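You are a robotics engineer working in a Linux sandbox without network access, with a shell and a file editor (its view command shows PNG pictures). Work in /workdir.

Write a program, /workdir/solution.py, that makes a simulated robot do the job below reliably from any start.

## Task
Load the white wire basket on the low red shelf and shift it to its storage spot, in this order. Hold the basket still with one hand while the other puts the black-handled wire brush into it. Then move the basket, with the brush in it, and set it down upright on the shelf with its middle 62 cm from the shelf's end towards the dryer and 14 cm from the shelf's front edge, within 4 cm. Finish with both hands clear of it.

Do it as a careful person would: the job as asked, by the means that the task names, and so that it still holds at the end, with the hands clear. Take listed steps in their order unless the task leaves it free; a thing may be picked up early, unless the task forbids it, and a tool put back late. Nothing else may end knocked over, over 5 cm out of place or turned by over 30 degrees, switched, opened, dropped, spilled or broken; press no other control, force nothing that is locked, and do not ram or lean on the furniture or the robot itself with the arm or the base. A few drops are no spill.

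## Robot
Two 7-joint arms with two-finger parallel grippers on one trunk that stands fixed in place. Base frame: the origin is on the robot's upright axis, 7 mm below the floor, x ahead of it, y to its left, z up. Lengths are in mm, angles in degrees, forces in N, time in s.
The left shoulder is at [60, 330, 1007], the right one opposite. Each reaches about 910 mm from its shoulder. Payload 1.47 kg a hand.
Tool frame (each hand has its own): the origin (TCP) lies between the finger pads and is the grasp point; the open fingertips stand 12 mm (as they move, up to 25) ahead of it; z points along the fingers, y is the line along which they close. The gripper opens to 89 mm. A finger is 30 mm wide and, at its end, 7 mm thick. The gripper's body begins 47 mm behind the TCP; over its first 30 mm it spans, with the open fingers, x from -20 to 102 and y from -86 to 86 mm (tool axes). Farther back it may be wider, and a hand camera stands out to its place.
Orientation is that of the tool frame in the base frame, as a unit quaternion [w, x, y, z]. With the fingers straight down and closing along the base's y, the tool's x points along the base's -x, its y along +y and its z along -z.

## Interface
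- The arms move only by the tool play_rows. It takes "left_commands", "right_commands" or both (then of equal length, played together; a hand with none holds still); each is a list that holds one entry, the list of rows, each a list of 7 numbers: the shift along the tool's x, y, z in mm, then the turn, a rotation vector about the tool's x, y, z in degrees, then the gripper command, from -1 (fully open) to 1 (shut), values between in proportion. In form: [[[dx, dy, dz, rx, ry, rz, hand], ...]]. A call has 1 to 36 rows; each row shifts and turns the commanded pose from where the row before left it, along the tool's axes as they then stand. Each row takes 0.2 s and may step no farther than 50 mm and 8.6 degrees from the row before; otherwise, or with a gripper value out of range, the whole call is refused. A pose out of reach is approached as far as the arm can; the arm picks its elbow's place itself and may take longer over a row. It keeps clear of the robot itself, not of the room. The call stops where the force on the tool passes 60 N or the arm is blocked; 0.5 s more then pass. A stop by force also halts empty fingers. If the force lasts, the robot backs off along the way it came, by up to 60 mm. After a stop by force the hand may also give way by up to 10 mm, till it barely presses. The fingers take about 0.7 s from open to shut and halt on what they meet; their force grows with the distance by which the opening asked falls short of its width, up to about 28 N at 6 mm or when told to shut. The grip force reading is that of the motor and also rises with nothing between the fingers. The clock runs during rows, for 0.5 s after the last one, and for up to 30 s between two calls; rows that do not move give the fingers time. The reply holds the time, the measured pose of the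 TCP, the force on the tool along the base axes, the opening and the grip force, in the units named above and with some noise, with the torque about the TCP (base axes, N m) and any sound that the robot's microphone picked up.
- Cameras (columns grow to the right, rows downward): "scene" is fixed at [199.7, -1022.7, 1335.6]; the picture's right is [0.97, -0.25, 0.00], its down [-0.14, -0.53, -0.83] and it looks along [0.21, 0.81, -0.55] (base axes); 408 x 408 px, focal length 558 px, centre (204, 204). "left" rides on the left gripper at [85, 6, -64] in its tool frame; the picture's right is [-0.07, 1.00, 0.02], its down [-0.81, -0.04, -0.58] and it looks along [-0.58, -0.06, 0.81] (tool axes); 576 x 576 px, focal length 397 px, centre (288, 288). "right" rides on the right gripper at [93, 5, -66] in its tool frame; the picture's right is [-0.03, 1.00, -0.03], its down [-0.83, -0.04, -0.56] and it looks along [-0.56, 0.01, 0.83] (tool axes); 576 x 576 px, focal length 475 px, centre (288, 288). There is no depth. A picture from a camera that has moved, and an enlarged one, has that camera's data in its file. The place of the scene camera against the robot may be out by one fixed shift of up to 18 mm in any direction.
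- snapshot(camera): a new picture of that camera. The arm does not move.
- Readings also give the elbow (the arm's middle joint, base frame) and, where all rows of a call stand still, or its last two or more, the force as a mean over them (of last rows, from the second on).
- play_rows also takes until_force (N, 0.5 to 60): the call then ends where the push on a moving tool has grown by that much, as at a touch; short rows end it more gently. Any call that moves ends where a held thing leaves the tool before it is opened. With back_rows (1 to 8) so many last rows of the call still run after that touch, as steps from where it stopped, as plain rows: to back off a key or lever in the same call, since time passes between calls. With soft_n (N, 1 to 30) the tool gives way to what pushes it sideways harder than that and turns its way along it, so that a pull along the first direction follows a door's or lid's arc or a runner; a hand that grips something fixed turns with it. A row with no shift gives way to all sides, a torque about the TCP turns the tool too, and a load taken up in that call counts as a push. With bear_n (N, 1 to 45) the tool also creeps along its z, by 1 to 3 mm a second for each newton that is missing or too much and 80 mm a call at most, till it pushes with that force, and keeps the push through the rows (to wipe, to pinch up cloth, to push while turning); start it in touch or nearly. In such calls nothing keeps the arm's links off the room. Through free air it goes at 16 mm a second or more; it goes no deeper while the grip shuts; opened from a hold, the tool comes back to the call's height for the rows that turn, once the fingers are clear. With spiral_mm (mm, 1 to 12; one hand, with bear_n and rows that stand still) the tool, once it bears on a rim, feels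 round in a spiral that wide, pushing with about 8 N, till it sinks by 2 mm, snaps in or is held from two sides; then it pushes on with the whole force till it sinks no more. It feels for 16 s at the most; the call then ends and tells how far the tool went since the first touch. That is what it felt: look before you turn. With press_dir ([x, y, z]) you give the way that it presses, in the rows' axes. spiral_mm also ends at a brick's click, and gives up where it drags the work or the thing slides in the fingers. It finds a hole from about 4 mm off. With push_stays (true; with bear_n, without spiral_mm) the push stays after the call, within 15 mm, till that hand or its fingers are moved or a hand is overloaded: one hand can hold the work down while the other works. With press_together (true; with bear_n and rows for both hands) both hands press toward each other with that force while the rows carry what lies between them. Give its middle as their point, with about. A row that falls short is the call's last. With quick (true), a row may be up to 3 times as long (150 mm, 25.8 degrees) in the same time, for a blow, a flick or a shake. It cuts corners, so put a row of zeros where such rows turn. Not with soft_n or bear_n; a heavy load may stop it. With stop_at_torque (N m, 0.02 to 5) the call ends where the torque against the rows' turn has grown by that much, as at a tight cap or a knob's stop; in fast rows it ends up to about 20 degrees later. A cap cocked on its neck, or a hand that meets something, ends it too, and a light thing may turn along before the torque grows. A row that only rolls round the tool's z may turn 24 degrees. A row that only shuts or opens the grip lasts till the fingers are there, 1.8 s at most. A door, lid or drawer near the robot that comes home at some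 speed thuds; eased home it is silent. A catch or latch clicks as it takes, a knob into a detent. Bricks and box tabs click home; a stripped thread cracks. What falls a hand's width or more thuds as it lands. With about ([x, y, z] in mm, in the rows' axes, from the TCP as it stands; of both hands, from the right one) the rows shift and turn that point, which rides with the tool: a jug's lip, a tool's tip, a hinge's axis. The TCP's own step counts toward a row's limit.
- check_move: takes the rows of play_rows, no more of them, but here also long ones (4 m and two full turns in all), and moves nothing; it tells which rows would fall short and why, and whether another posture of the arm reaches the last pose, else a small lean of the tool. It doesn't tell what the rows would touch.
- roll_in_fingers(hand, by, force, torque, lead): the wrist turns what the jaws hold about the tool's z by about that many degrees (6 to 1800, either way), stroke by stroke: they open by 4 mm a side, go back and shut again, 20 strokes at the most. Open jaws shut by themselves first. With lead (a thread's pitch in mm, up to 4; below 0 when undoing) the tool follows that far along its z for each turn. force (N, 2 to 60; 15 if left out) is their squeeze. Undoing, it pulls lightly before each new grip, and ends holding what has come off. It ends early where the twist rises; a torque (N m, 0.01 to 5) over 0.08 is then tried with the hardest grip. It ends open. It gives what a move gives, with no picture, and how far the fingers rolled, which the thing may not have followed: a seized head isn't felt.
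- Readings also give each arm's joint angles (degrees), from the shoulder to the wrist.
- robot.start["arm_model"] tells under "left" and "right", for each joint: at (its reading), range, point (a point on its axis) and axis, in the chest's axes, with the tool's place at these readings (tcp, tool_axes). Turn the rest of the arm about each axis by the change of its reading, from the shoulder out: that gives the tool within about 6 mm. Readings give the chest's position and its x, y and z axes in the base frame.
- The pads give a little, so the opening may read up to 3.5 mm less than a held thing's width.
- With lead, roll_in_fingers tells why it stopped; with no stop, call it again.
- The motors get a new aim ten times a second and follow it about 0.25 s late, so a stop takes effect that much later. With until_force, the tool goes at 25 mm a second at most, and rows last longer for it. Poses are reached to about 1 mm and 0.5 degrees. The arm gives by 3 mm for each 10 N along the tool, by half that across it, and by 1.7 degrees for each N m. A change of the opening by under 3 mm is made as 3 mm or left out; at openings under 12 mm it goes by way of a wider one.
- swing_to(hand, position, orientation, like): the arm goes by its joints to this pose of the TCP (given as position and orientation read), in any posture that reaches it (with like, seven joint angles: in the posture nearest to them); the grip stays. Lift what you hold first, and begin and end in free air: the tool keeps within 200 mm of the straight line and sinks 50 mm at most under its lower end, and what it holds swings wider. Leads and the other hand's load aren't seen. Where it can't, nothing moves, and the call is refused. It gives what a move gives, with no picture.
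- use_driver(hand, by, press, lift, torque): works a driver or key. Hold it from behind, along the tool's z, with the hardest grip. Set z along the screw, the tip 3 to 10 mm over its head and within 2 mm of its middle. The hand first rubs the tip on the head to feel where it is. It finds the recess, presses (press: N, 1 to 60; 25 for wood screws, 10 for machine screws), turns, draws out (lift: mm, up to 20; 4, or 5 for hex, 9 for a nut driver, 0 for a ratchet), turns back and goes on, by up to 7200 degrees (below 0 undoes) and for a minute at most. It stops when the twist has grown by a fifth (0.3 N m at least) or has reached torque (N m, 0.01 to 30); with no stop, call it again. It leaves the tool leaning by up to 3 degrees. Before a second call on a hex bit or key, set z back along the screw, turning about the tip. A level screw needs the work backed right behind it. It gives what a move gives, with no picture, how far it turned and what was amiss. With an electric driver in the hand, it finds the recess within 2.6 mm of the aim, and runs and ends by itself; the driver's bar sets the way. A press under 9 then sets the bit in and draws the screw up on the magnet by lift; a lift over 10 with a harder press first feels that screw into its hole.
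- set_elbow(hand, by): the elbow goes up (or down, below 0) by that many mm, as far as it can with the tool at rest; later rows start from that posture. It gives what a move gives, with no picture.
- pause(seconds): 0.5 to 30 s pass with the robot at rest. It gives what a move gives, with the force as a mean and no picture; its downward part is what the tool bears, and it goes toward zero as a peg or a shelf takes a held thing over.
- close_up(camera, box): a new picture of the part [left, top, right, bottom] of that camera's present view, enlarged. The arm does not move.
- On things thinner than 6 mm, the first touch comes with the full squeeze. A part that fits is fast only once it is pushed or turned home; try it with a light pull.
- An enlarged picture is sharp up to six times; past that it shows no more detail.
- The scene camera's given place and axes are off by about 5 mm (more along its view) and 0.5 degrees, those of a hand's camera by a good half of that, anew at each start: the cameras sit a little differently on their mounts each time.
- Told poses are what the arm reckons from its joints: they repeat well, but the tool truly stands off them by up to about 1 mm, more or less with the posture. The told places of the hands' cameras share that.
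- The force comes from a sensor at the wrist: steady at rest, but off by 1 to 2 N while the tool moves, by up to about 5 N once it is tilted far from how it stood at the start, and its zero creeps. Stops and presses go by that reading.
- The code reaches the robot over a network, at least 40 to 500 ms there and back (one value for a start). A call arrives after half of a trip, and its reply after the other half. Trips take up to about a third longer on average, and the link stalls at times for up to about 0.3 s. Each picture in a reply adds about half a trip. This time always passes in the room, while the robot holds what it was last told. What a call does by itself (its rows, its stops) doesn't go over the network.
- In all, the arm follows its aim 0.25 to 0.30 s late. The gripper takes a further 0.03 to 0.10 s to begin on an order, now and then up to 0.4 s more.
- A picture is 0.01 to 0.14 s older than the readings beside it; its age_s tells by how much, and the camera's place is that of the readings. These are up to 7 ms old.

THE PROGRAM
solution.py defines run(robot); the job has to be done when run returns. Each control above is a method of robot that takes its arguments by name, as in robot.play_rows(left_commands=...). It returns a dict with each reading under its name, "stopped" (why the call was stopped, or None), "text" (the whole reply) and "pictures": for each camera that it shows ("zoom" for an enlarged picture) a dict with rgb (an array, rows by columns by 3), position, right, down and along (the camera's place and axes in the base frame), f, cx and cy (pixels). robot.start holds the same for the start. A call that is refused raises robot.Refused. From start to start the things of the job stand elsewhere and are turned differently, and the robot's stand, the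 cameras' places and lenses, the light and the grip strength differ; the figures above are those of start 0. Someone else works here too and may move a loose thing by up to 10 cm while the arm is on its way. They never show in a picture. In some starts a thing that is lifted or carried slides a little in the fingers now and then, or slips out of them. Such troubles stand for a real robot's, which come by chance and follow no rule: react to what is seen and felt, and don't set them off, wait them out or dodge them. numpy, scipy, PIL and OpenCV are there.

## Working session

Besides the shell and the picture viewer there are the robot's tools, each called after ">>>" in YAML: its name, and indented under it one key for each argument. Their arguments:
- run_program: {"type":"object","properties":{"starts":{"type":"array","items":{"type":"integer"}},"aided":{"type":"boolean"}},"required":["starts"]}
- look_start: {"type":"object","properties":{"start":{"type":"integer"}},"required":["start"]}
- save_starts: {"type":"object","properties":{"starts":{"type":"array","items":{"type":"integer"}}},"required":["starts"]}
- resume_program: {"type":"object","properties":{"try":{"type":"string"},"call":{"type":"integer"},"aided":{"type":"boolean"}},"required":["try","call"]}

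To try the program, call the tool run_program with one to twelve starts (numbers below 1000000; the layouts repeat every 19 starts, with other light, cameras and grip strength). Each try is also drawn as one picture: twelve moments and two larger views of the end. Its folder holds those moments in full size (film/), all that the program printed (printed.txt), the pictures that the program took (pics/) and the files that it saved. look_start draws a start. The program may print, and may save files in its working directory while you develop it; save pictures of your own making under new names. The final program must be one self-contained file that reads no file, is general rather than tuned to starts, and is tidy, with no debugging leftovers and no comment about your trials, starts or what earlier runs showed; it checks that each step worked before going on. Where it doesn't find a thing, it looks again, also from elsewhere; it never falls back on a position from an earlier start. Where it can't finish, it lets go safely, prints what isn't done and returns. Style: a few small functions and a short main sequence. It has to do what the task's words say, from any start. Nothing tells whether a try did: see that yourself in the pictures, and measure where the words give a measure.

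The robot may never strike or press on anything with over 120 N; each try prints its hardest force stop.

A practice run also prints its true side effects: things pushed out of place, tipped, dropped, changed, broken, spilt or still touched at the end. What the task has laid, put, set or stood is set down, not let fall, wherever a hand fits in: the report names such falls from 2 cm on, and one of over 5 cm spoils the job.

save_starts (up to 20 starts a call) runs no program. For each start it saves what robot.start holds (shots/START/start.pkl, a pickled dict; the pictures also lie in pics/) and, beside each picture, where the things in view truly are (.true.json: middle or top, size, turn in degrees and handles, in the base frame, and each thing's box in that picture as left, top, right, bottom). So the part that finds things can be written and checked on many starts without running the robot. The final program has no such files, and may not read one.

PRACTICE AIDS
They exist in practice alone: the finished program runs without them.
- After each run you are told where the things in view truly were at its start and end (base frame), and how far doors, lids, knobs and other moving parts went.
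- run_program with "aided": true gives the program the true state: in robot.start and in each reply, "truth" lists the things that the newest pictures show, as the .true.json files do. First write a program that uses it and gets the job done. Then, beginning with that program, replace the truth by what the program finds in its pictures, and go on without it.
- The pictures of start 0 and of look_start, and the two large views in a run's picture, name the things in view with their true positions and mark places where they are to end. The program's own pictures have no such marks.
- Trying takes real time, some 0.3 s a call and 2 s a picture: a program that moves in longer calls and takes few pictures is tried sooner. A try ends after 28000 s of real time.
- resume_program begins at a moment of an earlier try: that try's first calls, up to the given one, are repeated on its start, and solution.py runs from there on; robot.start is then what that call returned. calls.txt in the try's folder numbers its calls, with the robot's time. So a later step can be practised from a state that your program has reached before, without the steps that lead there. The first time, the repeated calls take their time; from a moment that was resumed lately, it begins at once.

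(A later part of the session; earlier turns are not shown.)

```bash
cd /workdir && cat dev/p0_head.py && cat dev/p1_see.py
```

```text
"""Put the wire brush into the wire basket, then carry the basket to its storage spot.

Lengths are in mm, angles in degrees. A hand's pose is [x, y, z, yaw, roll, pitch]: with all
angles zero the fingers point down and the camera is on the far side; pitch swings the fingers
towards the camera's side, roll swings them along the line on which they close.
"""
from dataclasses import dataclass, replace
from itertools import product

import cv2
import numpy as np
from scipy import ndimage, optimize
from scipy.spatial import cKDTree
from scipy.spatial.transform import Rotation

SPOT_FROM_END, SPOT_FROM_FRONT = 620.0, 140.0
SIDE, OTHER = {"left": 1, "right": -1}, {"left": "right", "right": "left"}
FULL_GAP, READY_GAP, RELEASE_GAP = 89.0, 50.0, 38.0
TRIES = 5

# Rough shapes, from which the fits to the pictures begin.
BASKET_SIZE = (200.0, 360.0, 150.0)
WIRE_RADIUS, CORNER_RADIUS, HANDLE_HALF, HANDLE_OUT = 3.5, 20.0, 50.0, 12.0
BRUSH_LENGTH, BRUSH_THICK, BRISTLE_SHARE, BRISTLE_HEIGHT = 190.0, 19.0, 0.4, 24.0


class Trouble(Exception):
    """A step of the job can't be done."""


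def wrap(angle, period=360.0):
    return (angle + period / 2) % period - period / 2


def grid(*ranges):
    return np.stack(np.meshgrid(*ranges, indexing="ij"), axis=-1).astype(float)


@dataclass
class Frame:
    """A level frame: an origin, and a turn about the upright."""
    origin: np.ndarray
    yaw: float

    def matrix(self):
        c, s = np.cos(np.radians(self.yaw)), np.sin(np.radians(self.yaw))
        return np.array([[c, -s, 0], [s, c, 0], [0, 0, 1]])

    def to_base(self, points):
        return np.asarray(points) @ self.matrix().T + self.origin

    def to_local(self, points):
        return (np.asarray(points) - self.origin) @ self.matrix()

    def pose(self, local):
        local = np.asarray(local, float)
        return np.concatenate([self.to_base(local[..., :3]), local[..., 3:] + [self.yaw, 0, 0]], -1)

    def matches(self, other, shift, turn):
        return (np.linalg.norm((self.origin - other.origin)[:2]) < shift
                and abs(wrap(self.yaw - other.yaw)) < turn)


@dataclass
class Shelf(Frame):
    """From the top's front corner at the dryer's end; x to the wall, y to the dryer."""
    depth: float


@dataclass
class Basket(Frame):
    """From the middle of the foot ring; x across, y along."""
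    size: np.ndarray


@dataclass
class Brush(Frame):
    """From the middle of the stock; x to the head. The bristles stand to side -1, 0 (up) or 1."""
    length: float
    side: int

    def place(self):
        return self.pose([np.zeros(6)])


# ---------------------------------------------------------------- seeing

class View:
    """A picture with its camera, as maps of lightness and of the shelf's red."""

    def __init__(self, picture, fingers=()):
        self.position = np.array(picture["position"], float)
        self.axes = np.array([picture["right"], picture["down"], picture["along"]], float)
        self.focal, self.centre = picture["f"], np.array([picture["cx"], picture["cy"]]) - 0.5
        logs = np.log(cv2.GaussianBlur(np.float32(picture["rgb"]), (0, 0), 1.0) + 6)
        redness = logs[..., 0] - logs[..., 1]
        typical = np.median(redness[redness >= min(0.6 * np.percentile(redness, 97), redness.max())])
        self.redness = redness / max(typical, 0.7)
        self.red = np.clip((self.redness - 0.3) / 0.4, 0, 1)
        self.light = logs[..., 1]
        self.clear = np.ones(redness.shape, np.float32)
        for corners in fingers:
            cv2.fillConvexPoly(self.clear, cv2.convexHull(np.int32(self.project(corners)[0])), 0)

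    def project(self, points):
        local = (points - self.position) @ self.axes.T
        depth = np.maximum(local[..., 2], 1.0)
        return self.centre + self.focal * local[..., :2] / depth[..., None], depth

    def sample(self, image, points):
        return pixel_values(image, self.project(points)[0])

    def sees(self, points):
        return pixel_values(self.clear, self.project(points)[0], "constant") > 0.99


def pixel_values(image, pixels, mode="nearest"):
    return ndimage.map_coordinates(image, [pixels[..., 1], pixels[..., 0]], order=1, mode=mode)


def shows_red(views, points):
    return np.array([view.sees(points) & (view.sample(view.red, points) > 0.6) for view in views])


def room_grid(z, cell):
    return grid(np.arange(-50, 950, cell), np.arange(-850, 850, cell), [z])[:, :, 0]


def rough_shelf_height(views):
    """The height at which the views agree best on the outline of what is red."""
    def agreement(z):
        points = room_grid(z, 5)
        edges = np.array([np.gradient(cv2.GaussianBlur(view.sample(view.red, points), (0, 0), 1.2))
                          * ndimage.minimum_filter(view.sees(points), 5) for view in views])
        return (edges.sum(0) ** 2).sum() / ((edges ** 2).sum() + 1)
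    heights = np.arange(300.0, 700.0, 7)
    scores = np.array([agreement(z) for z in heights])
    return heights[np.argmax(scores - ndimage.median_filter(scores, 17, mode="nearest"))] - WIRE_RADIUS


def find_shelf(views, z):
    """The largest red patch at that height, squared up by its sharpest edges; or None."""
    points = room_grid(z, 3)
    red = ndimage.binary_closing(shows_red(views, points).any(0), iterations=4)
    labels, count = ndimage.label(ndimage.binary_opening(red, iterations=5))
    if count == 0:
        return None
    top = points[labels == 1 + np.argmax(np.bincount(labels.ravel())[1:])]

    def crispness(yaw):
        counts = np.histogram(Frame(np.zeros(3), yaw).to_local(top)[:, 0], 3000, (-1500, 1500))[0]
        return np.ptp(ndimage.gaussian_filter1d(counts.astype(float), 3, order=1))

    frame = Frame(np.zeros(3), max(np.arange(-65, 65, 0.25), key=crispness))
    across, along, _ = frame.to_local(top).T
    (front, back), (begin, end) = extent(across), extent(along)
    if not 180 < back - front < 420 or end - begin < 400:
        return None
    return trim_end(views, Shelf(frame.to_base([front, end, z]), frame.yaw, back - front))


def extent(values):
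    """Where the values begin and end, strays left out."""
    counts, edges = np.histogram(values, 3000, (-1500, 1500))
    counts = ndimage.gaussian_filter1d(counts.astype(float), 3)
    full = np.flatnonzero(counts > 0.45 * np.percentile(counts[counts > 0.1], 75))
    return edges[full[0]], edges[full[-1] + 1]


def trim_end(views, shelf):
    """Put the shelf's end where the redness falls across its whole depth: what lies beyond may be reddish too."""
    along = np.arange(-150, 40, 2.0)
    points = shelf.to_base(grid(np.arange(10, shelf.depth - 10, 4), along, [0])[:, :, 0])
    fall = 0.0
    for view in views:
        redness = ndimage.grey_closing(view.sample(view.redness, points), (1, 16))
        slope = -ndimage.gaussian_filter1d(redness, 1.5, axis=1, order=1)
        fall = fall + (np.tanh(slope / 0.1) * view.sees(points)).sum(0)
    return replace(shelf, origin=shelf.to_base([0, along[np.argmax(fall)], 0])) if fall.max() > 8 else shelf


def basket_wires(size):
    """The basket's rim, foot ring and handles as pairs of end points."""
    x, y, z = size[0] / 2, size[1] / 2, size[2]
    a, b = x - CORNER_RADIUS, y - CORNER_RADIUS
    wires = []
    for s in (1, -1):
        for level in (0, z):
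            wires += [[(s * x, -b, level), (s * x, 0, level)], [(s * x, 0, level), (s * x, b, level)],
                      [(-a, s * y, level), (a, s * y, level)]]
        wires.append([(t * HANDLE_HALF, s * (y + HANDLE_OUT), z + HANDLE_OUT) for t in (1, -1)])
    return np.array(wires)


def wire_points(size, count=16):
    """Points on the basket's wires, and the wires' directions there."""
    wires = basket_wires(size)
    span = wires[:, 1] - wires[:, 0]
    points = wires[:, :1] + span[:, None] * ((np.arange(count) + 0.5) / count)[:, None]
    return points.reshape(-1, 3), np.repeat(span / np.linalg.norm(span, axis=1)[:, None], count, 0)


def top_grid(shelf, z, cell):
    """Points at a height z over the part of the shelf that the hands can reach."""
    xs, ys = np.arange(-120, shelf.depth + 40, cell), np.arange(-1100, 120, cell)
    return shelf.to_base(grid(xs, ys, [z - shelf.origin[2]])[:, :, 0])


def match(evidence, points, weights, yaw, cell):
    """For each cell, the weighted sum of the evidence under a turned pattern of points."""
    cells = np.round(Frame(np.zeros(3), yaw).to_base(points)[:, :2] / cell).astype(int)
    half = np.abs(cells).max(0)
    kernel = np.zeros(2 * half + 1, np.float32)
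    np.add.at(kernel, tuple((cells + half).T), weights)
    return cv2.filter2D(np.float32(evidence), -1, kernel, borderType=cv2.BORDER_CONSTANT)


def wire_evidence(view, points):
    lines = np.tanh(ndimage.white_tophat(view.sample(view.light, points), 10) / 0.8)
    return (cv2.GaussianBlur(lines, (0, 0), 0.9) - 0.3) * view.sees(points)


def search_basket(views, shelf, size, cell=3.0):
    """The place on the shelf where the basket's outline covers most thin light lines."""
    foot = top_grid(shelf, shelf.origin[2] + WIRE_RADIUS, cell)
    points = wire_points(size, 30)[0]
    layers = [(sum(wire_evidence(view, foot + [0, 0, z]) for view in views), points[points[:, 2] == z])
              for z in np.unique(points[:, 2])]
    yaws = np.arange(-60, 60, 1.5)
    scores = np.array([sum(match(evidence, layer, 1, yaw, cell) for evidence, layer in layers) for yaw in yaws])
    turn, row, column = np.unravel_index(scores.argmax(), scores.shape)
    return Basket(foot[row, column], shelf.yaw + yaws[turn], np.array(size))


def trace_wires(view, basket, span):
    """For the basket's points: if in view, if a wire lies within span of them, its normal and pixel."""
    points, ways = wire_points(basket.size)
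    pixels, depth = view.project(basket.to_base(points))
    tangents = view.project(basket.to_base(points + ways))[0] - pixels
    normals = tangents[:, ::-1] * [1, -1] / (np.linalg.norm(tangents, axis=1)[:, None] + 1e-9)
    scale = (view.focal / depth)[:, None]
    offsets = np.arange(-12, 12.1, 0.25) * scale

    def light(shift):
        return pixel_values(view.light, pixels[:, None] + (offsets + shift)[..., None] * normals[:, None])

    inner, outer = 0.4 * WIRE_RADIUS * scale, 1.2 * WIRE_RADIUS * scale + 1.0
    ridge = np.minimum(light(inner) - light(outer), light(-inner) - light(-outer))
    ridge = ndimage.gaussian_filter1d(np.maximum(ridge, 0), 3, axis=1)
    peaks = (ridge > 0.05) & (ridge == ndimage.maximum_filter1d(ridge, 21, axis=1))
    distance = np.where(peaks, np.abs(offsets / scale), np.inf)
    nearest = np.take_along_axis(offsets, distance.argmin(1)[:, None], 1)
    seen = view.sees(basket.to_base(points))
    return seen, seen & (distance.min(1) < span), normals, pixels + nearest * normals


def fit_basket(views, guess, size_leeway):
    """Lay the wire model on the pictures. Gives the basket and the share of it that was found."""
    def basket(x):
        return Basket(guess.origin + x[:3], guess.yaw + x[3], guess.size * (1 + size_leeway * x[4:]))

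    def misfit(x):
        points = basket(x).to_base(wire_points(basket(x).size)[0])
        errors = [((view.project(points)[0] - pixels) * normals).sum(1)[found]
                  for view, (_, found, normals, pixels) in zip(views, traces)]
        return np.concatenate(errors + [x[:4] / 20, x[4:]])

    x = np.zeros(7)
    for span in (10, 7, 5, 3, 3):
        traces = [trace_wires(view, basket(x), span) for view in views]
        x = optimize.least_squares(misfit, x, loss="cauchy", f_scale=span / 4).x
    seen, found = np.sum([trace_wires(view, basket(x), 1.5)[:2] for view in views], axis=(0, 2))
    return basket(x), found / max(seen, 60)


def find_basket(views, shelf, size=None):
    """The basket, or None. With no size given that is measured too, which takes two views."""
    sizes = [size] if size is not None else [np.multiply(BASKET_SIZE, k) for k in (0.95, 1.0, 1.05)]
    fits = [fit_basket(views, search_basket(views, shelf, s), 0.04 * (size is None)) for s in sizes]
    basket, share = max(fits, key=lambda fit: fit[1])
    return basket if share > 0.55 else None


def brush_pattern(length, side):
    """Points on the brush, with weights that add up to 1, and around it, adding up to -1."""
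    points = grid(np.arange(-130, 131, 2), np.arange(-50, 51, 2), [0])[:, :, 0]
    x, y = points[..., 0] / BRUSH_LENGTH, points[..., 1]
    bristles = (x > 0.5 - BRISTLE_SHARE) & (side * y > 0) & (side * y < BRUSH_THICK / 2 + BRISTLE_HEIGHT)
    body = (np.abs(x) < 0.5) & ((np.abs(y) < BRUSH_THICK / 2) | bristles)
    distance = ndimage.distance_transform_edt(~body)
    border = (distance > 1.5) & (distance < 6.5)
    weights = body / body.sum() - border / border.sum()
    return points[body | border] * [length / BRUSH_LENGTH, 1, 1], weights[body | border]


def brush_evidence(views, shelf, points):
    """1 where the views show black on the shelf, -1 where they show red, 0 where neither."""
    total, seen = 0.0, 1e-6
    for view in views:
        red, dark = view.sample(view.red, points), np.clip(9 - 2 * view.sample(view.light, points), 0, 1)
        across = shelf.to_local(points)[..., 0]
        weight = view.sees(points) * (across > 0) * (across < shelf.depth)
        total, seen = total + weight * ((1 - red) * dark - red), seen + weight
    return total / seen, np.minimum(seen, 1)


def fit_brush(views, shelf, guess, length_leeway):
    """Lay the brush's outline on the pictures. Gives the brush and how well it fits, up to 2."""
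    points, weights = brush_pattern(guess.length, guess.side)

    def brush(x):
        return replace(guess, origin=guess.to_base([x[0], x[1], 0]), yaw=guess.yaw + x[2],
                       length=guess.length * (1 + length_leeway * np.tanh(x[3] / 10)))

    def evidence(x):
        return brush_evidence(views, shelf, brush(x).to_base(points * [brush(x).length / guess.length, 1, 1]))

    x = optimize.minimize(lambda x: 2e-5 * (x @ x) - evidence(x)[0] @ weights, np.zeros(4), method="Nelder-Mead",
                          options=dict(initial_simplex=np.r_[np.zeros((1, 4)), 3 * np.eye(4)], xatol=0.2)).x
    values, seen = evidence(x)
    parts = [np.maximum(weights, 0), np.minimum(weights, 0)]
    return brush(x), sum(values @ part / max(abs(seen @ part), 0.25) for part in parts)


def find_brush(views, shelf, cell=2.0):
    """The brush, lying on the shelf or on the basket's floor, or None."""
    plane = top_grid(shelf, shelf.origin[2] + BRUSH_THICK / 2, cell)
    evidence = brush_evidence(views, shelf, plane)[0]
    fits = []
    for side in (-1, 0, 1):
        pattern, yaws = brush_pattern(BRUSH_LENGTH, side), np.arange(-180, 180, 4.0)
        scores = np.array([match(evidence, *pattern, yaw, cell) for yaw in yaws])
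        turn, row, column = np.unravel_index(scores.argmax(), scores.shape)
        guess = Brush(plane[row, column], shelf.yaw + yaws[turn], BRUSH_LENGTH, side)
        fits.append(fit_brush(views, shelf, guess, 0.1))
    brush, quality = max(fits, key=lambda fit: fit[1] + 0.1 * abs(fit[0].side))
    return brush if quality > 1.1 else None


def brush_is_gone(view, brush):
    """True if the shelf's red shows where the brush's stock should lie."""
    lines = brush.to_base(grid(np.arange(-75, 76, 5), [-6, 0, 6], [0])[:, :, 0])
    return bool(np.all(shows_red([view], lines)[0].sum(0) > 0.2 * view.sees(lines).sum(0)))


def find_clutter(views, shelf):
    """Points that fill the other things on the shelf: what hides the top in every view, and all below it."""
    points = shelf.to_base(grid(np.arange(0, shelf.depth, 8), np.arange(-1100, 0, 8), np.arange(300, 0, -15)))
    counted, hiding = 0, 0
    for view in views:
        rays = points - view.position
        behind = shelf.to_local(view.position + rays * (shelf.origin - view.position)[2] / rays[..., 2:])
        counts = view.sees(points) & (behind[..., 0] > 5) & (behind[..., 0] < shelf.depth - 15)
        lighter = view.sample(view.light, points) > np.median(view.light[view.red >= view.red.max()]) + 0.75
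        counted, hiding = counted + counts, hiding + (counts & lighter)
    solid = ndimage.binary_opening((hiding == counted) & (counted >= 2), np.ones((3, 3, 1)))
    return points[np.maximum.accumulate(solid, axis=2)]
```

```bash
cd /workdir && cat dev/p2_move.py
```

```text
# ---------------------------------------------------------------- moving

def tool_axes(poses):
    return Rotation.from_euler("ZXY", np.asarray(poses)[..., 3:] + [0, 180, 0], degrees=True)


def raised(pose, by):
    return pose + [0, 0, by, 0, 0, 0]


def at_height(pose, z):
    return raised(pose, z - pose[2])


class Rig:
    """The robot, worked by poses in the base frame."""

    def __init__(self, robot):
        self.robot, self.reading = robot, robot.start
        self.gap = dict.fromkeys(SIDE, FULL_GAP)
        # The last joint tells which way round a wrist is wound.
        self.yaw = {hand: arm["at"][6] * arm["axis"][6][2] for hand, arm in robot.start["arm_model"].items()}

    def pose(self, hand):
        w, x, y, z = self.reading[hand + "_orientation"]
        upright = Rotation.from_quat([x, y, z, w]) * tool_axes(np.zeros(6))
        yaw, roll, pitch = upright.as_euler("ZXY", degrees=True)
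        return np.r_[self.reading[hand + "_position"], self.yaw[hand] + wrap(yaw - self.yaw[hand]), roll, -pitch]

    def opening(self, hand):
        return self.reading[hand + "_finger_gap"]

    def holds(self, hand):
        return self.gap[hand] == 0 and self.opening(hand) > 2

    def look(self, hand):
        pose, half = self.pose(hand), self.opening(hand) / 2
        fingers = [grid([-19, 19], [s * (half - 4), s * (half + 22)], [-45, 28 if half < 35 else 18]) for s in (1, -1)]
        picture = self.robot.snapshot(camera=hand)["pictures"][hand]
        return View(picture, [pose[:3] + tool_axes(pose).apply(box.reshape(-1, 3)) for box in fingers])

    def joints(self, hand):
        """The places of the shoulder, the elbow and the wrist at the start."""
        return np.array(self.robot.start["arm_model"][hand]["point"])[[1, 3, 5]] + self.robot.start["chest position"]

    def spare_reach(self, hand, poses):
        """By how much the arm could still stretch at these poses."""
        arm, (shoulder, elbow, wrist) = self.robot.start["arm_model"][hand], self.joints(hand)
        to_wrist = np.array(arm["tool_axes"]) @ np.subtract(arm["point"][5], arm["tcp"])
        to_shoulder = tool_axes(poses).inv().apply(shoulder - poses[:, :3])
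        needed = np.hypot(np.hypot(*to_shoulder.T[:2]) - np.hypot(*to_wrist[:2]), to_shoulder[:, 2] - to_wrist[2])
        return np.linalg.norm(elbow - shoulder) + np.linalg.norm(wrist - elbow) - needed

    def bearing(self, hand, poses):
        """The yaws at which the wrist is not twisted at these places."""
        x, y, _ = (poses[:, :3] - self.joints(hand)[0]).T
        return np.degrees(np.arctan2(y, x))

    def rows(self, hand, path):
        axes = tool_axes(path)
        shifts = axes[:-1].inv().apply(np.diff(path[:, :3], axis=0))
        turns = (axes[:-1].inv() * axes[1:]).as_rotvec(degrees=True)
        return np.c_[shifts, turns, np.full(len(shifts), 1 - 2 * self.gap[hand] / FULL_GAP)].tolist()

    def follow(self, paths, **options):
        """Go through lists of poses, one for each hand that moves. True if the hands got to their ends."""
        for first in range(0, max(map(len, paths.values())) - 1, 36):
            commands = {hand + "_commands": [self.rows(hand, path[first:first + 37])] for hand, path in paths.items()}
            self.reading = self.robot.play_rows(**commands, **options)
            for hand, path in paths.items():
                self.yaw[hand] = path[first:first + 37, 3].mean()
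                self.yaw[hand] = self.pose(hand)[3]
            if self.reading["stopped"]:
                return False
        return all(np.abs(self.pose(hand) - path[-1]).max() < 6 for hand, path in paths.items())

    def move(self, goals, step=35.0, **options):
        """Go straight to a pose with each hand named, by at most step in a row."""
        ways = [goal - self.pose(hand) for hand, goal in goals.items()]
        count = 2 + int(max(max(np.linalg.norm(way[:3]) / step, np.abs(way[3:]).sum() / 8) for way in ways))
        return self.follow({hand: np.linspace(self.pose(hand), goal, count) for hand, goal in goals.items()}, **options)

    def lift(self, hands, by, step=20.0):
        return self.move({hand: raised(self.pose(hand), by) for hand in hands}, step)

    def rise_to(self, hands, z):
        goals = {hand: at_height(self.pose(hand), z) for hand in hands if self.pose(hand)[2] < z - 5}
        return not goals or self.move(goals, 25.0)

    def feel_to(self, hand, goal, force=8.0):
        """Go slowly to a pose, stopping at any touch. True if nothing was in the way."""
        return self.move({hand: goal}, 8.0, until_force=force)

    def touch_down(self, hands, most, force):
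        """Sink slowly till something is felt. True if it was."""
        self.move({hand: raised(self.pose(hand), -most) for hand in hands}, 2.0, until_force=force)
        return bool(self.reading["stopped"])

    def jaws(self, hands, gap):
        self.gap.update(dict.fromkeys(hands, gap))
        row = [0.0] * 6 + [1 - 2 * gap / FULL_GAP]
        self.reading = self.robot.play_rows(**{hand + "_commands": [[row]] for hand in hands})


# ---------------------------------------------------------------- planning

# The half open hand as balls (x, y, z, radius; tool axes): fingers, knuckles, body, wrist, camera.
HAND_BALLS = np.array(
    [(x, y, z, 8) for x, y, z in product((-8, 8), (-29, 29), (15, -5, -25))]
    + [(0, y, -50, 12) for y in (-62, 62)]
    + [(0, y, z, 38) for y, z in product((-18, 18), (-78, -110, -142))]
    + [(0, 0, z, 48) for z in (-185, -225, -265)]
    + [(-36, 0, -105, 26), (0, -45, -165, 14), (60, 0, -92, 15), (90, 3, -66, 25)], float)
LOOK_HEIGHT, TRAVEL_HEIGHT, OVER_RIM = 480.0, 360.0, 120.0
LOW_LIFT, PROP_LIFT, CARRY_LIFT = 15.0, 17.0, 30.0
POOR_MERIT = -3.0


@dataclass
class Scene:
    shelf: Shelf
    basket: Basket
    clutter: np.ndarray

    def height(self, above_shelf):
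        return self.shelf.origin[2] + above_shelf

    def from_end(self, thing):
        return -self.shelf.to_local(thing.origin)[1]

    def spot(self):
        return Frame(self.shelf.to_base([SPOT_FROM_FRONT, -SPOT_FROM_END, 0]), self.shelf.yaw)

    def contains(self, brush):
        ends = self.basket.to_local(brush.to_base([[s * brush.length / 2, 0, 0] for s in (1, -1)]))
        return bool(np.all(np.abs(ends[:, :2]) < self.basket.size[:2] / 2 + 10))

    def basket_places(self, hand):
        """Places for the brush in this hand's half of the basket."""
        local = grid([-15, 0, 15], SIDE[hand] * np.arange(0, 61, 15), [BRUSH_THICK / 2], [70, 90, 110], [0], [0])
        return either_way(self.basket.pose(local.reshape(-1, 6)))

    def shelf_places(self):
        """Places for the brush on the shelf beside the basket."""
        along = -np.arange(self.from_end(self.basket) + self.basket.size[1] / 2 + 60, 1000, 20)
        local = grid(np.arange(80, 161, 20), along, [BRUSH_THICK / 2], np.arange(0, 180, 15), [0], [0])
        return self.shelf.pose(local.reshape(-1, 6))

    def room_around(self, poses, balls):
        """For each pose, the least gap from the balls to the wall, the basket and the other things."""
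        wires = wire_points(self.basket.size)[0]
        sides = [wires[wires[:, 2] == self.basket.size[2]] * [1, 1, k] for k in np.arange(0.08, 1, 0.08)]
        obstacles = cKDTree(np.r_[self.basket.to_base(np.concatenate([wires] + sides)), self.clutter])
        centres = poses[:, None, :3] + np.einsum("nij,kj->nki", tool_axes(poses).as_matrix(), balls[:, :3])
        gaps = np.minimum(obstacles.query(centres, distance_upper_bound=120)[0],
                          self.shelf.depth - self.shelf.to_local(centres)[..., 0])
        return (gaps - balls[:, 3]).min(1)

    def room_for(self, poses, load):
        """The room for a hand. One with a load also has to keep back from the shelf's front edge."""
        if load is None:
            return self.room_around(poses, HAND_BALLS)
        return np.minimum(self.room_around(poses, np.r_[HAND_BALLS, load]), self.shelf.to_local(poses[:, :3])[:, 0] - 45)


@dataclass
class Hold:
    """A hand on the brush: its pose in the brush's axes, the width gripped, and the brush as balls in the tool's axes."""
    hand: str
    grip: np.ndarray
    width: float
    load: np.ndarray


@dataclass
class Regrip:
    """Where the brush lies while one hand props it up by an end and the other takes its middle."""
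    place: np.ndarray
    middle: Hold
    end: Hold
    merit: float


def either_way(places):
    return np.r_[places, places + [0, 0, 0, 180, 0, 0]]


def shifted(poses, by):
    """The poses, moved in level axes that turn with their yaws."""
    return np.c_[poses[:, :3] + Rotation.from_euler("z", poses[:, 3:4], degrees=True).apply(by), poses[:, 3:]]


def drawn_off(poses, by):
    """The poses, raised. A hand that leans far over to its camera's side also backs off that way."""
    return shifted(poses, [by * np.tan(np.radians(max(-poses[0, 5] - 15, 0))), 0, by])


def look_pose(shelf, from_end):
    return shelf.pose([shelf.depth - 150, -from_end, LOOK_HEIGHT, 0, 0, 25])


def merit(room, reach):
    """Grows with the room and the reach to spare, less and less as they become ample."""
    return -np.exp(-room / 12) - np.exp((8 - reach) / 10)


def make_hold(hand, brush, along, turn, roll, pitch):
    """A hold so far along the brush, with the fingertips down on what it lies on."""
    bristles = brush.side * BRISTLE_HEIGHT
    gripped = bristles * (along > brush.length * (0.5 - BRISTLE_SHARE))
    axes = tool_axes([0, 0, 0, turn, roll, pitch])
    tips = axes.apply(grid([-15, 15], [-32, 32], [22]).reshape(-1, 3))
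    point = np.array([along, gripped / 2, -tips[:, 2].min() - BRUSH_THICK / 2])
    end = brush.length / 2 - 8
    outline = [(x, 0, 0) for x in np.linspace(-end, end, 7)] + [(end, bristles - 8 * brush.side, 0)]
    load = np.c_[axes.inv().apply(outline - point), np.full(len(outline), 12)]
    return Hold(hand, np.r_[point, turn, roll, pitch], BRUSH_THICK + abs(gripped), load)


def rate(rig, scene, hold, places, load=None):
    """The hand's poses for the brush at these places, and the merit of each."""
    poses = shifted(places, hold.grip[:3]) + hold.grip * [0, 0, 0, 1, 1, 1]
    bearing = rig.bearing(hold.hand, poses)
    twist = wrap(poses[:, 3] - bearing)
    poses[:, 3] = bearing + twist
    room = scene.room_for(np.concatenate([drawn_off(poses, z) for z in (0, 60, 120)]), load).reshape(3, -1).min(0)
    return poses, merit(room, rig.spare_reach(hold.hand, poses)) - (twist / 220) ** 6


def plan_lay(rig, scene, hold, places, start):
    """The best pose in which to lay the brush at one of these places, coming from a pose; and its merit."""
    poses, merits = rate(rig, scene, hold, places, hold.load)
    merits -= np.abs(poses[:, 3] - start[3]) / 600 + np.linalg.norm((poses - start)[:, :2], axis=1) / 2000
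    return poses[np.argmax(merits)], merits.max()


def plan_pinch(rig, scene, brush, places):
    """The hold that suits both taking the brush and laying it at one of its hand's places; or None."""
    def worth(hold):
        (start,), (taking,) = rate(rig, scene, hold, brush.place())
        if taking < POOR_MERIT:
            return -np.inf
        awkward = np.abs(hold.grip) @ [1, 0, 0, 0, 2, 1] / 100
        return taking + plan_lay(rig, scene, hold, places[hold.hand], start)[1] - awkward

    grips = list(product((-12, -35), (0, 180), range(-24, 25, 8), (-15, 0, 15, 30)))
    hold = max((make_hold(hand, brush, *grip) for hand in SIDE for grip in grips), key=worth)
    return hold if worth(hold) > 1.5 * POOR_MERIT else None


def plan_regrip(rig, scene, brush, places):
    """The best of these places for both hands on the brush, back to back and each on its own side."""
    plans = []
    for hand, way in product(SIDE, (1, -1)):
        middle = make_hold(hand, brush, -7, 90 - 90 * way, 0, -15)
        end = make_hold(OTHER[hand], brush, -5 - 76 * way, 90 + 90 * way, 0, -27)
        poses, merits = rate(rig, scene, middle, places, middle.load)
        merits += rate(rig, scene, end, places)[1] - (wrap(poses[:, 3] - 90 * SIDE[hand]) / 70) ** 4
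        best = np.argmax(merits)
        laying = plan_lay(rig, scene, middle, scene.basket_places(hand), poses[best])[1]
        plans.append(Regrip(places[best:best + 1], middle, end, merits[best] + laying))
    return max(plans, key=lambda plan: plan.merit)


def plan_path(rig, scene, hand, goal, load):
    """The way to a pose, bowed where that gives more room; and whether it is as clear as its ends."""
    start = at_height(rig.pose(hand), max(rig.pose(hand)[2], goal[2] - 5))
    distance, turn = np.linalg.norm((goal - start)[:3]), np.abs(goal - start)[3:].sum()

    def path(bow, count):
        return np.linspace(start, goal, count) + np.outer(np.sin(np.linspace(0, np.pi, count)), [*bow, 0, 0, 0, 0])

    def worth(bow):
        poses = path(bow, 20)
        return merit(scene.room_for(poses, load), rig.spare_reach(hand, poses)).mean() - np.hypot(*bow) / 3000

    bows = np.linspace(-1, 1, 7) * min(distance / 2 + turn, 120)
    bow = max(product(bows, bows), key=worth)
    poses = path(bow, 2 + int(max((distance + np.pi * np.hypot(*bow)) / 32, turn / 8)))
    room = scene.room_for(poses, load)
    return poses, room.min() > min(room[0], room[-1], 15) - 3


def plan_end_grip(rig, scene, hand):
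    """A pose that pinches rim and handle at this hand's end of the basket, leaning off the wall as needed."""
    _, length, height = scene.basket.size
    local = np.array([(0, SIDE[hand] * (length + HANDLE_OUT) / 2, height + 3, 0, 0, pitch) for pitch in range(15, 41, 5)])
    poses = scene.basket.pose(local)
    scores = merit(scene.room_around(poses, HAND_BALLS[-1:]), rig.spare_reach(hand, poses)) - local[:, 5] / 200
    return poses[np.argmax(scores)]
```

```bash
cd /workdir && cat dev/p3_job.py && cat dev/p9_log.py && cat dev/build.sh dev/lg.sh dev/ev.sh
```

```text
# ---------------------------------------------------------------- the job

def first_look(rig):
    """Draw the hands back, turn their cameras to the far side and find the shelf roughly."""
    views = [View(rig.robot.start["pictures"][hand]) for hand in SIDE]
    for turn in (0, -25, 25):
        rig.move({hand: Frame(np.zeros(3), turn).pose([450, 220 * side, 960, 0, 0, 22]) for hand, side in SIDE.items()})
        views += [rig.look(hand) for hand in SIDE]
        shelf = find_shelf(views[2:], rough_shelf_height(views))
        if shelf:
            return shelf
    raise Trouble("the red shelf was not found")


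def survey(rig):
    """Measure the shelf, the basket and the other things, from several places along the shelf."""
    shelf = first_look(rig)
    for shift in (0, -60, 60):
        views = {hand: [] for hand in SIDE}
        for stations in ((200, 620), (310, 780), (420, 940)):
            rig.move({hand: look_pose(shelf, station + shift) for hand, station in zip(SIDE, stations)})
            for hand in SIDE:
                views[hand].append(rig.look(hand))
        both = views["left"] + views["right"]
        shelf = find_shelf(both, rough_shelf_height(both)) or shelf
        basket = find_basket(views["left"], shelf)
        measured = basket and find_shelf(both, basket.origin[2] - WIRE_RADIUS)
        if measured and views["left"][0].sees(measured.to_base([[measured.depth / 2, 40, 0]])).all():
            return Scene(measured, basket, find_clutter(views["right"], measured))
    raise Trouble("the basket or the shelf's end was not found")


def travel(rig, scene, hand, goal, load=None):
    """Rise to the goal's height and go there. True if the hand arrived."""
    return rig.rise_to([hand], goal[2]) and rig.follow({hand: plan_path(rig, scene, hand, goal, load)[0]})


def stand_back(rig, scene, stations):
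    """Open the hands named and take each up to where it looks down, so far from the shelf's end."""
    if any(rig.gap[hand] == 0 for hand in stations):
        rig.jaws(stations, READY_GAP)
    rig.rise_to(stations, scene.height(TRAVEL_HEIGHT))
    goals = {hand: look_pose(scene.shelf, np.clip(station, 150, 1000)) for hand, station in stations.items()}
    # The hand that moves outward goes first, to make way for the other.
    for hand in sorted(goals, key=lambda hand: SIDE[hand] * (rig.pose(hand) - goals[hand])[1]):
        travel(rig, scene, hand, goals[hand])


def look_around(rig, scene):
    """Let go, and find the basket and the brush anew from above. Gives the brush."""
    for shift in (0, 120, -110):
        stand_back(rig, scene, {"left": 310 + shift, "right": 690 + shift})
        views = [rig.look(hand) for hand in SIDE]
        nearest = min(views, key=lambda view: np.linalg.norm(view.position - scene.basket.origin))
        basket, brush = find_basket([nearest], scene.shelf, scene.basket.size), find_brush(views, scene.shelf)
        if basket and brush:
            scene.basket = basket
            return brush
    raise Trouble("the brush was not found" if basket else "the basket was not found")


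def take_end(rig, scene, hand):
    """Grip this hand's end of the basket, looking again on the way down. True if it is held."""
    for _ in range(TRIES):
        if rig.holds(hand):
            break
        rig.jaws([hand], READY_GAP)
        expected, grip = scene.basket, plan_end_grip(rig, scene, hand)
        if not (travel(rig, scene, hand, at_height(grip, scene.height(TRAVEL_HEIGHT))) and rig.move({hand: raised(grip, 70)})):
            break
        found = find_basket([rig.look(hand)], scene.shelf, expected.size)
        if not found:
            break
        scene.basket = found
        grip = plan_end_grip(rig, scene, hand)
        if found.matches(expected, 15, 4) and rig.move({hand: raised(grip, 50)}) and rig.feel_to(hand, grip):
            seen, share = fit_basket([rig.look(hand)], found, 0)
            if share > 0.3 and seen.matches(found, 8, 3):
                rig.jaws([hand], 0)
    return rig.holds(hand)


def take_brush(rig, scene, hold, brush):
    """Grip the brush with the fingertips down on the shelf, looking again on the way. True if it is held."""
    hand, pose = hold.hand, rate(rig, scene, hold, brush.place())[0]
    high, near, hover, low = (drawn_off(pose, z)[0] for z in (TRAVEL_HEIGHT - 25, 180, 55, 15))
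    if not rig.holds(OTHER[hand]):
        stand_back(rig, scene, {OTHER[hand]: scene.from_end(brush) + 380 * SIDE[hand]})
    rig.jaws([hand], hold.width + 27)
    if not (travel(rig, scene, hand, high) and rig.move({hand: near}, 25.0) and rig.feel_to(hand, hover)):
        return False
    if brush_is_gone(rig.look(hand), brush):
        return False
    rig.feel_to(hand, low)
    if not rig.touch_down([hand], 35, 3.0) or rig.pose(hand)[2] > low[2]:
        return False
    # The fingertips come forward as they shut.
    rig.lift([hand], hold.width / 10)
    rig.jaws([hand], 0)
    return abs(rig.opening(hand) - hold.width) < 8


def take_firmly(rig, scene, regrip, brush):
    """Prop the brush up by an end, so that the other hand gets its whole pads on the handle. True if it has."""
    helper = regrip.end.hand
    propped = take_brush(rig, scene, regrip.end, brush) and rig.lift([helper], PROP_LIFT, 8.0)
    if not (propped and take_brush(rig, scene, regrip.middle, brush)):
        return False
    rig.jaws([helper], regrip.end.width + 22)
    return rig.move({helper: drawn_off(rig.pose(helper)[None], TRAVEL_HEIGHT - 45)[0]}, 25.0)


def lay_brush(rig, scene, hold, places):
    """Carry the brush to one of these places, low if the way is clear, and lay it there. True if it was laid."""
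    hand = hold.hand
    goal = plan_lay(rig, scene, hold, places, rig.pose(hand))[0]
    low = at_height(goal, rig.pose(hand)[2] + LOW_LIFT)
    clear = plan_path(rig, scene, hand, low, hold.load)[1]
    above = low if clear else at_height(goal, scene.height(scene.basket.size[2] + OVER_RIM))
    if not (rig.holds(hand) and travel(rig, scene, hand, above, hold.load)):
        return False
    # A brush that has tipped in the fingers is pushed level again as its low end lands.
    if not ((clear or rig.feel_to(hand, low, 15.0)) and rig.touch_down([hand], 2 * LOW_LIFT, 4.0) and rig.holds(hand)):
        return False
    rig.jaws([hand], RELEASE_GAP)
    return rig.rise_to([hand], scene.height(TRAVEL_HEIGHT))


def put_in(rig, scene, hold):
    """Lay the held brush in the basket while the other hand holds that still. True if it went so."""
    holder = OTHER[hold.hand]
    return take_end(rig, scene, holder) and lay_brush(rig, scene, hold, scene.basket_places(hold.hand)) and rig.holds(holder)


def advance_brush(rig, scene, brush):
    """Do the next thing that brings the brush nearer its place. True once it has been laid in the basket."""
    best, here = (plan_regrip(rig, scene, brush, places) for places in (scene.shelf_places(), brush.place()))
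    if scene.contains(brush) or best.merit < POOR_MERIT:
        hold = plan_pinch(rig, scene, brush, {hand: scene.basket_places(hand) for hand in SIDE})
        if not hold:
            return scene.contains(brush)
        return take_end(rig, scene, OTHER[hold.hand]) and take_brush(rig, scene, hold, brush) and put_in(rig, scene, hold)
    if here.merit > 1.3 * best.merit - 0.3:
        return take_firmly(rig, scene, here, brush) and put_in(rig, scene, here.middle)
    hold = plan_pinch(rig, scene, brush, dict.fromkeys(SIDE, either_way(best.place)))
    if not hold:
        raise Trouble("no hand can get at the brush")
    if take_brush(rig, scene, hold, brush):
        lay_brush(rig, scene, hold, either_way(best.place))
    return False


def load_basket(rig, scene):
    laid = False
    for _ in range(2 * TRIES):
        brush = look_around(rig, scene)
        if laid and scene.contains(brush):
            return
        laid = advance_brush(rig, scene, brush)
        if not laid:
            let_go(rig)
    raise Trouble("the brush could not be laid in the basket")


def carry_basket(rig, scene):
    """With a hand at each end, lift the basket a little and bring it over its spot."""
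    basket, spot = scene.basket, scene.spot()
    shift, turn = (spot.origin - basket.origin) * [1, 1, 0], wrap(spot.yaw - basket.yaw, 180)
    if not rig.lift(SIDE, CARRY_LIFT, 6.0):
        return
    shares = (1 - np.cos(np.linspace(0, np.pi, 4 + int(max(np.linalg.norm(shift) / 14, abs(turn) / 1.5))))) / 2
    paths = {}
    for hand in SIDE:
        grip = np.r_[basket.to_local(rig.pose(hand)[:3]), rig.pose(hand)[3:] - [basket.yaw, 0, 0]]
        paths[hand] = np.array([Frame(basket.origin + k * shift, basket.yaw + k * turn).pose(grip) for k in shares])
    if all(rig.holds(hand) for hand in SIDE):
        rig.follow(paths)


def shift_basket(rig, scene):
    for _ in range(TRIES):
        if all(take_end(rig, scene, hand) for hand in SIDE):
            carry_basket(rig, scene)
            rig.touch_down(SIDE, CARRY_LIFT + 10, 5.0)
        brush = look_around(rig, scene)
        if not scene.contains(brush):
            load_basket(rig, scene)
        elif np.linalg.norm((scene.basket.origin - scene.spot().origin)[:2]) < 20:
            return
    raise Trouble("the basket is not at its storage spot")


def let_go(rig):
    """Set down whatever is held and open the hands."""
    for hand in SIDE:
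        if rig.holds(hand):
            rig.touch_down([hand], 300, 4.0)
    rig.jaws(SIDE, READY_GAP)


def run(robot):
    rig = Rig(robot)
    try:
        scene = survey(rig)
        load_basket(rig, scene)
        shift_basket(rig, scene)
        print("Done: the basket stands at its storage spot with the brush in it.")
    except (Trouble, robot.Refused) as reason:
        print("Not done:", reason)
        let_go(rig)
        rig.rise_to(SIDE, robot.start["left_position"][2])


# ---- development wrapper
import pickle as _pk, inspect as _in, traceback as _tb
np.set_printoptions(suppress=True,precision=1,linewidth=250)
_LOG=[];_PICS=[]
def _who(): return '<'.join([f.function for f in _in.stack(0)[2:8] if f.function not in('follow','move','<dictcomp>','call','w','<listcomp>','<genexpr>','run','<module>')][:2])
class _Proxy:
    def __init__(s,r): s.r=r; s.start=r.start; s.Refused=r.Refused; s.last=r.start; s.n=0
    def __getattr__(s,name):
        def call(**k):
            r=getattr(s.r,name)(**k); s.n+=1
            if name=='snapshot':
                c=k['camera']; _PICS.append(dict(r['pictures'][c],cam=c,tag=_who(),n=s.n,truth=r.get('truth'),state={a:b for a,b in s.last.items() if a not in('pictures','text','truth','arm_model')})); _LOG.append(f'{s.n} snap {c} #{len(_PICS)-1} {_who()}')
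            elif 'time' in r:
                s.last=r; o=f"{s.n} t{r['time']} {_who()}"
                for h in SIDE:
                    if h+'_commands' in k:
                        w,x,y,z=r[h+'_orientation']; e=(Rotation.from_quat([x,y,z,w])*tool_axes(np.zeros(6))).as_euler('ZXY',degrees=True)*[1,1,-1]
                        f=lambda v,d=0:' '.join(f'{a:.{d}f}' for a in v)
                        o+=f" |{h[0]} {f(r[h+'_position'])} a {f(e)} F {f(r[h+'_ft_force'],1)} g {r[h+'_finger_gap']} q[{f(r[h+'_joint angles'])}]"
                extra=' '.join([r.get('heard','')]+[l[:150] for l in r['text'].split('\n') if 'short' in l or 'clear of' in l]).strip()
                _LOG.append(o+(f" STOP {r['stopped'][11:62]}" if r['stopped'] else '')+(f' {extra}' if extra else ''))
            return r
        return call
def _spy(name):
    fn=globals()[name]
    def w(*a,**k):
        r=fn(*a,**k); t=r
        if name=='plan_regrip': t=(r.middle.hand,a[1].shelf.to_local(r.place[0,:3])[:2],r.place[0,3]+r.middle.grip[3],round(r.merit,2))
        if name=='plan_pinch' and r: t=(r.hand,r.grip)
        if name=='fit_brush': t=r[0].side,r[1]
        if name=='find_clutter': t=len(r),(-a[1].to_local(r)[:,1]).min() if len(r) else None
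        import re
        _LOG.append('    '+name+' '+re.sub(r'(\.\d\d)\d+',r'\1',str(t).replace('np.float64','').replace('array','').replace('origin=','')));return r
    globals()[name]=w
for _n in('find_shelf','fit_basket','fit_brush','find_brush','plan_regrip','plan_pinch','brush_is_gone','find_clutter'): _spy(_n)
_run=run
def run(robot):
    try: _run(_Proxy(robot))
    except Exception: _LOG.append(_tb.format_exc()); raise
    finally:
        open('log.txt','w').write('\n'.join(_LOG)+'\n'); _pk.dump(_PICS,open('pics.pkl','wb'))
cd /workdir
cat dev/p0_head.py dev/p1_see.py dev/p2_move.py dev/p3_job.py > solution.py
[ "$1" = final ] || cat dev/p9_log.py >> solution.py
python3 -c "import solution"
# usage: lg.sh run from to
awk -v a=$2 -v b=$3 '/^[0-9]/{n=$1} n>=a&&n<=b' /workdir/runs/$1/log.txt | sed -E "$( [ -n "$Q" ] || echo 's/ q\[[^]]*\]//g;') s/[()]//g; s/  +/ /g; s/the force on the tool changed.*/force/; s/, size=[^]]*\]//" | cut -c1-220
# key events of a run: ev.sh run from to
sh /workdir/dev/lg.sh $1 ${2:-0} ${3:-9999} | grep -E "plan_|find_brush|gone|left the tool|thud|short|clear of|limit|blocked|feel_to.*STOP|jaws<take_brush.* g (1|0|4[0-4])|<lay_brush" | sed -E 's/ F [-0-9. ]+ g/ g/; s/<(advance_brush|put_in|take_firmly)//' | cut -c1-${W:-150}
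```

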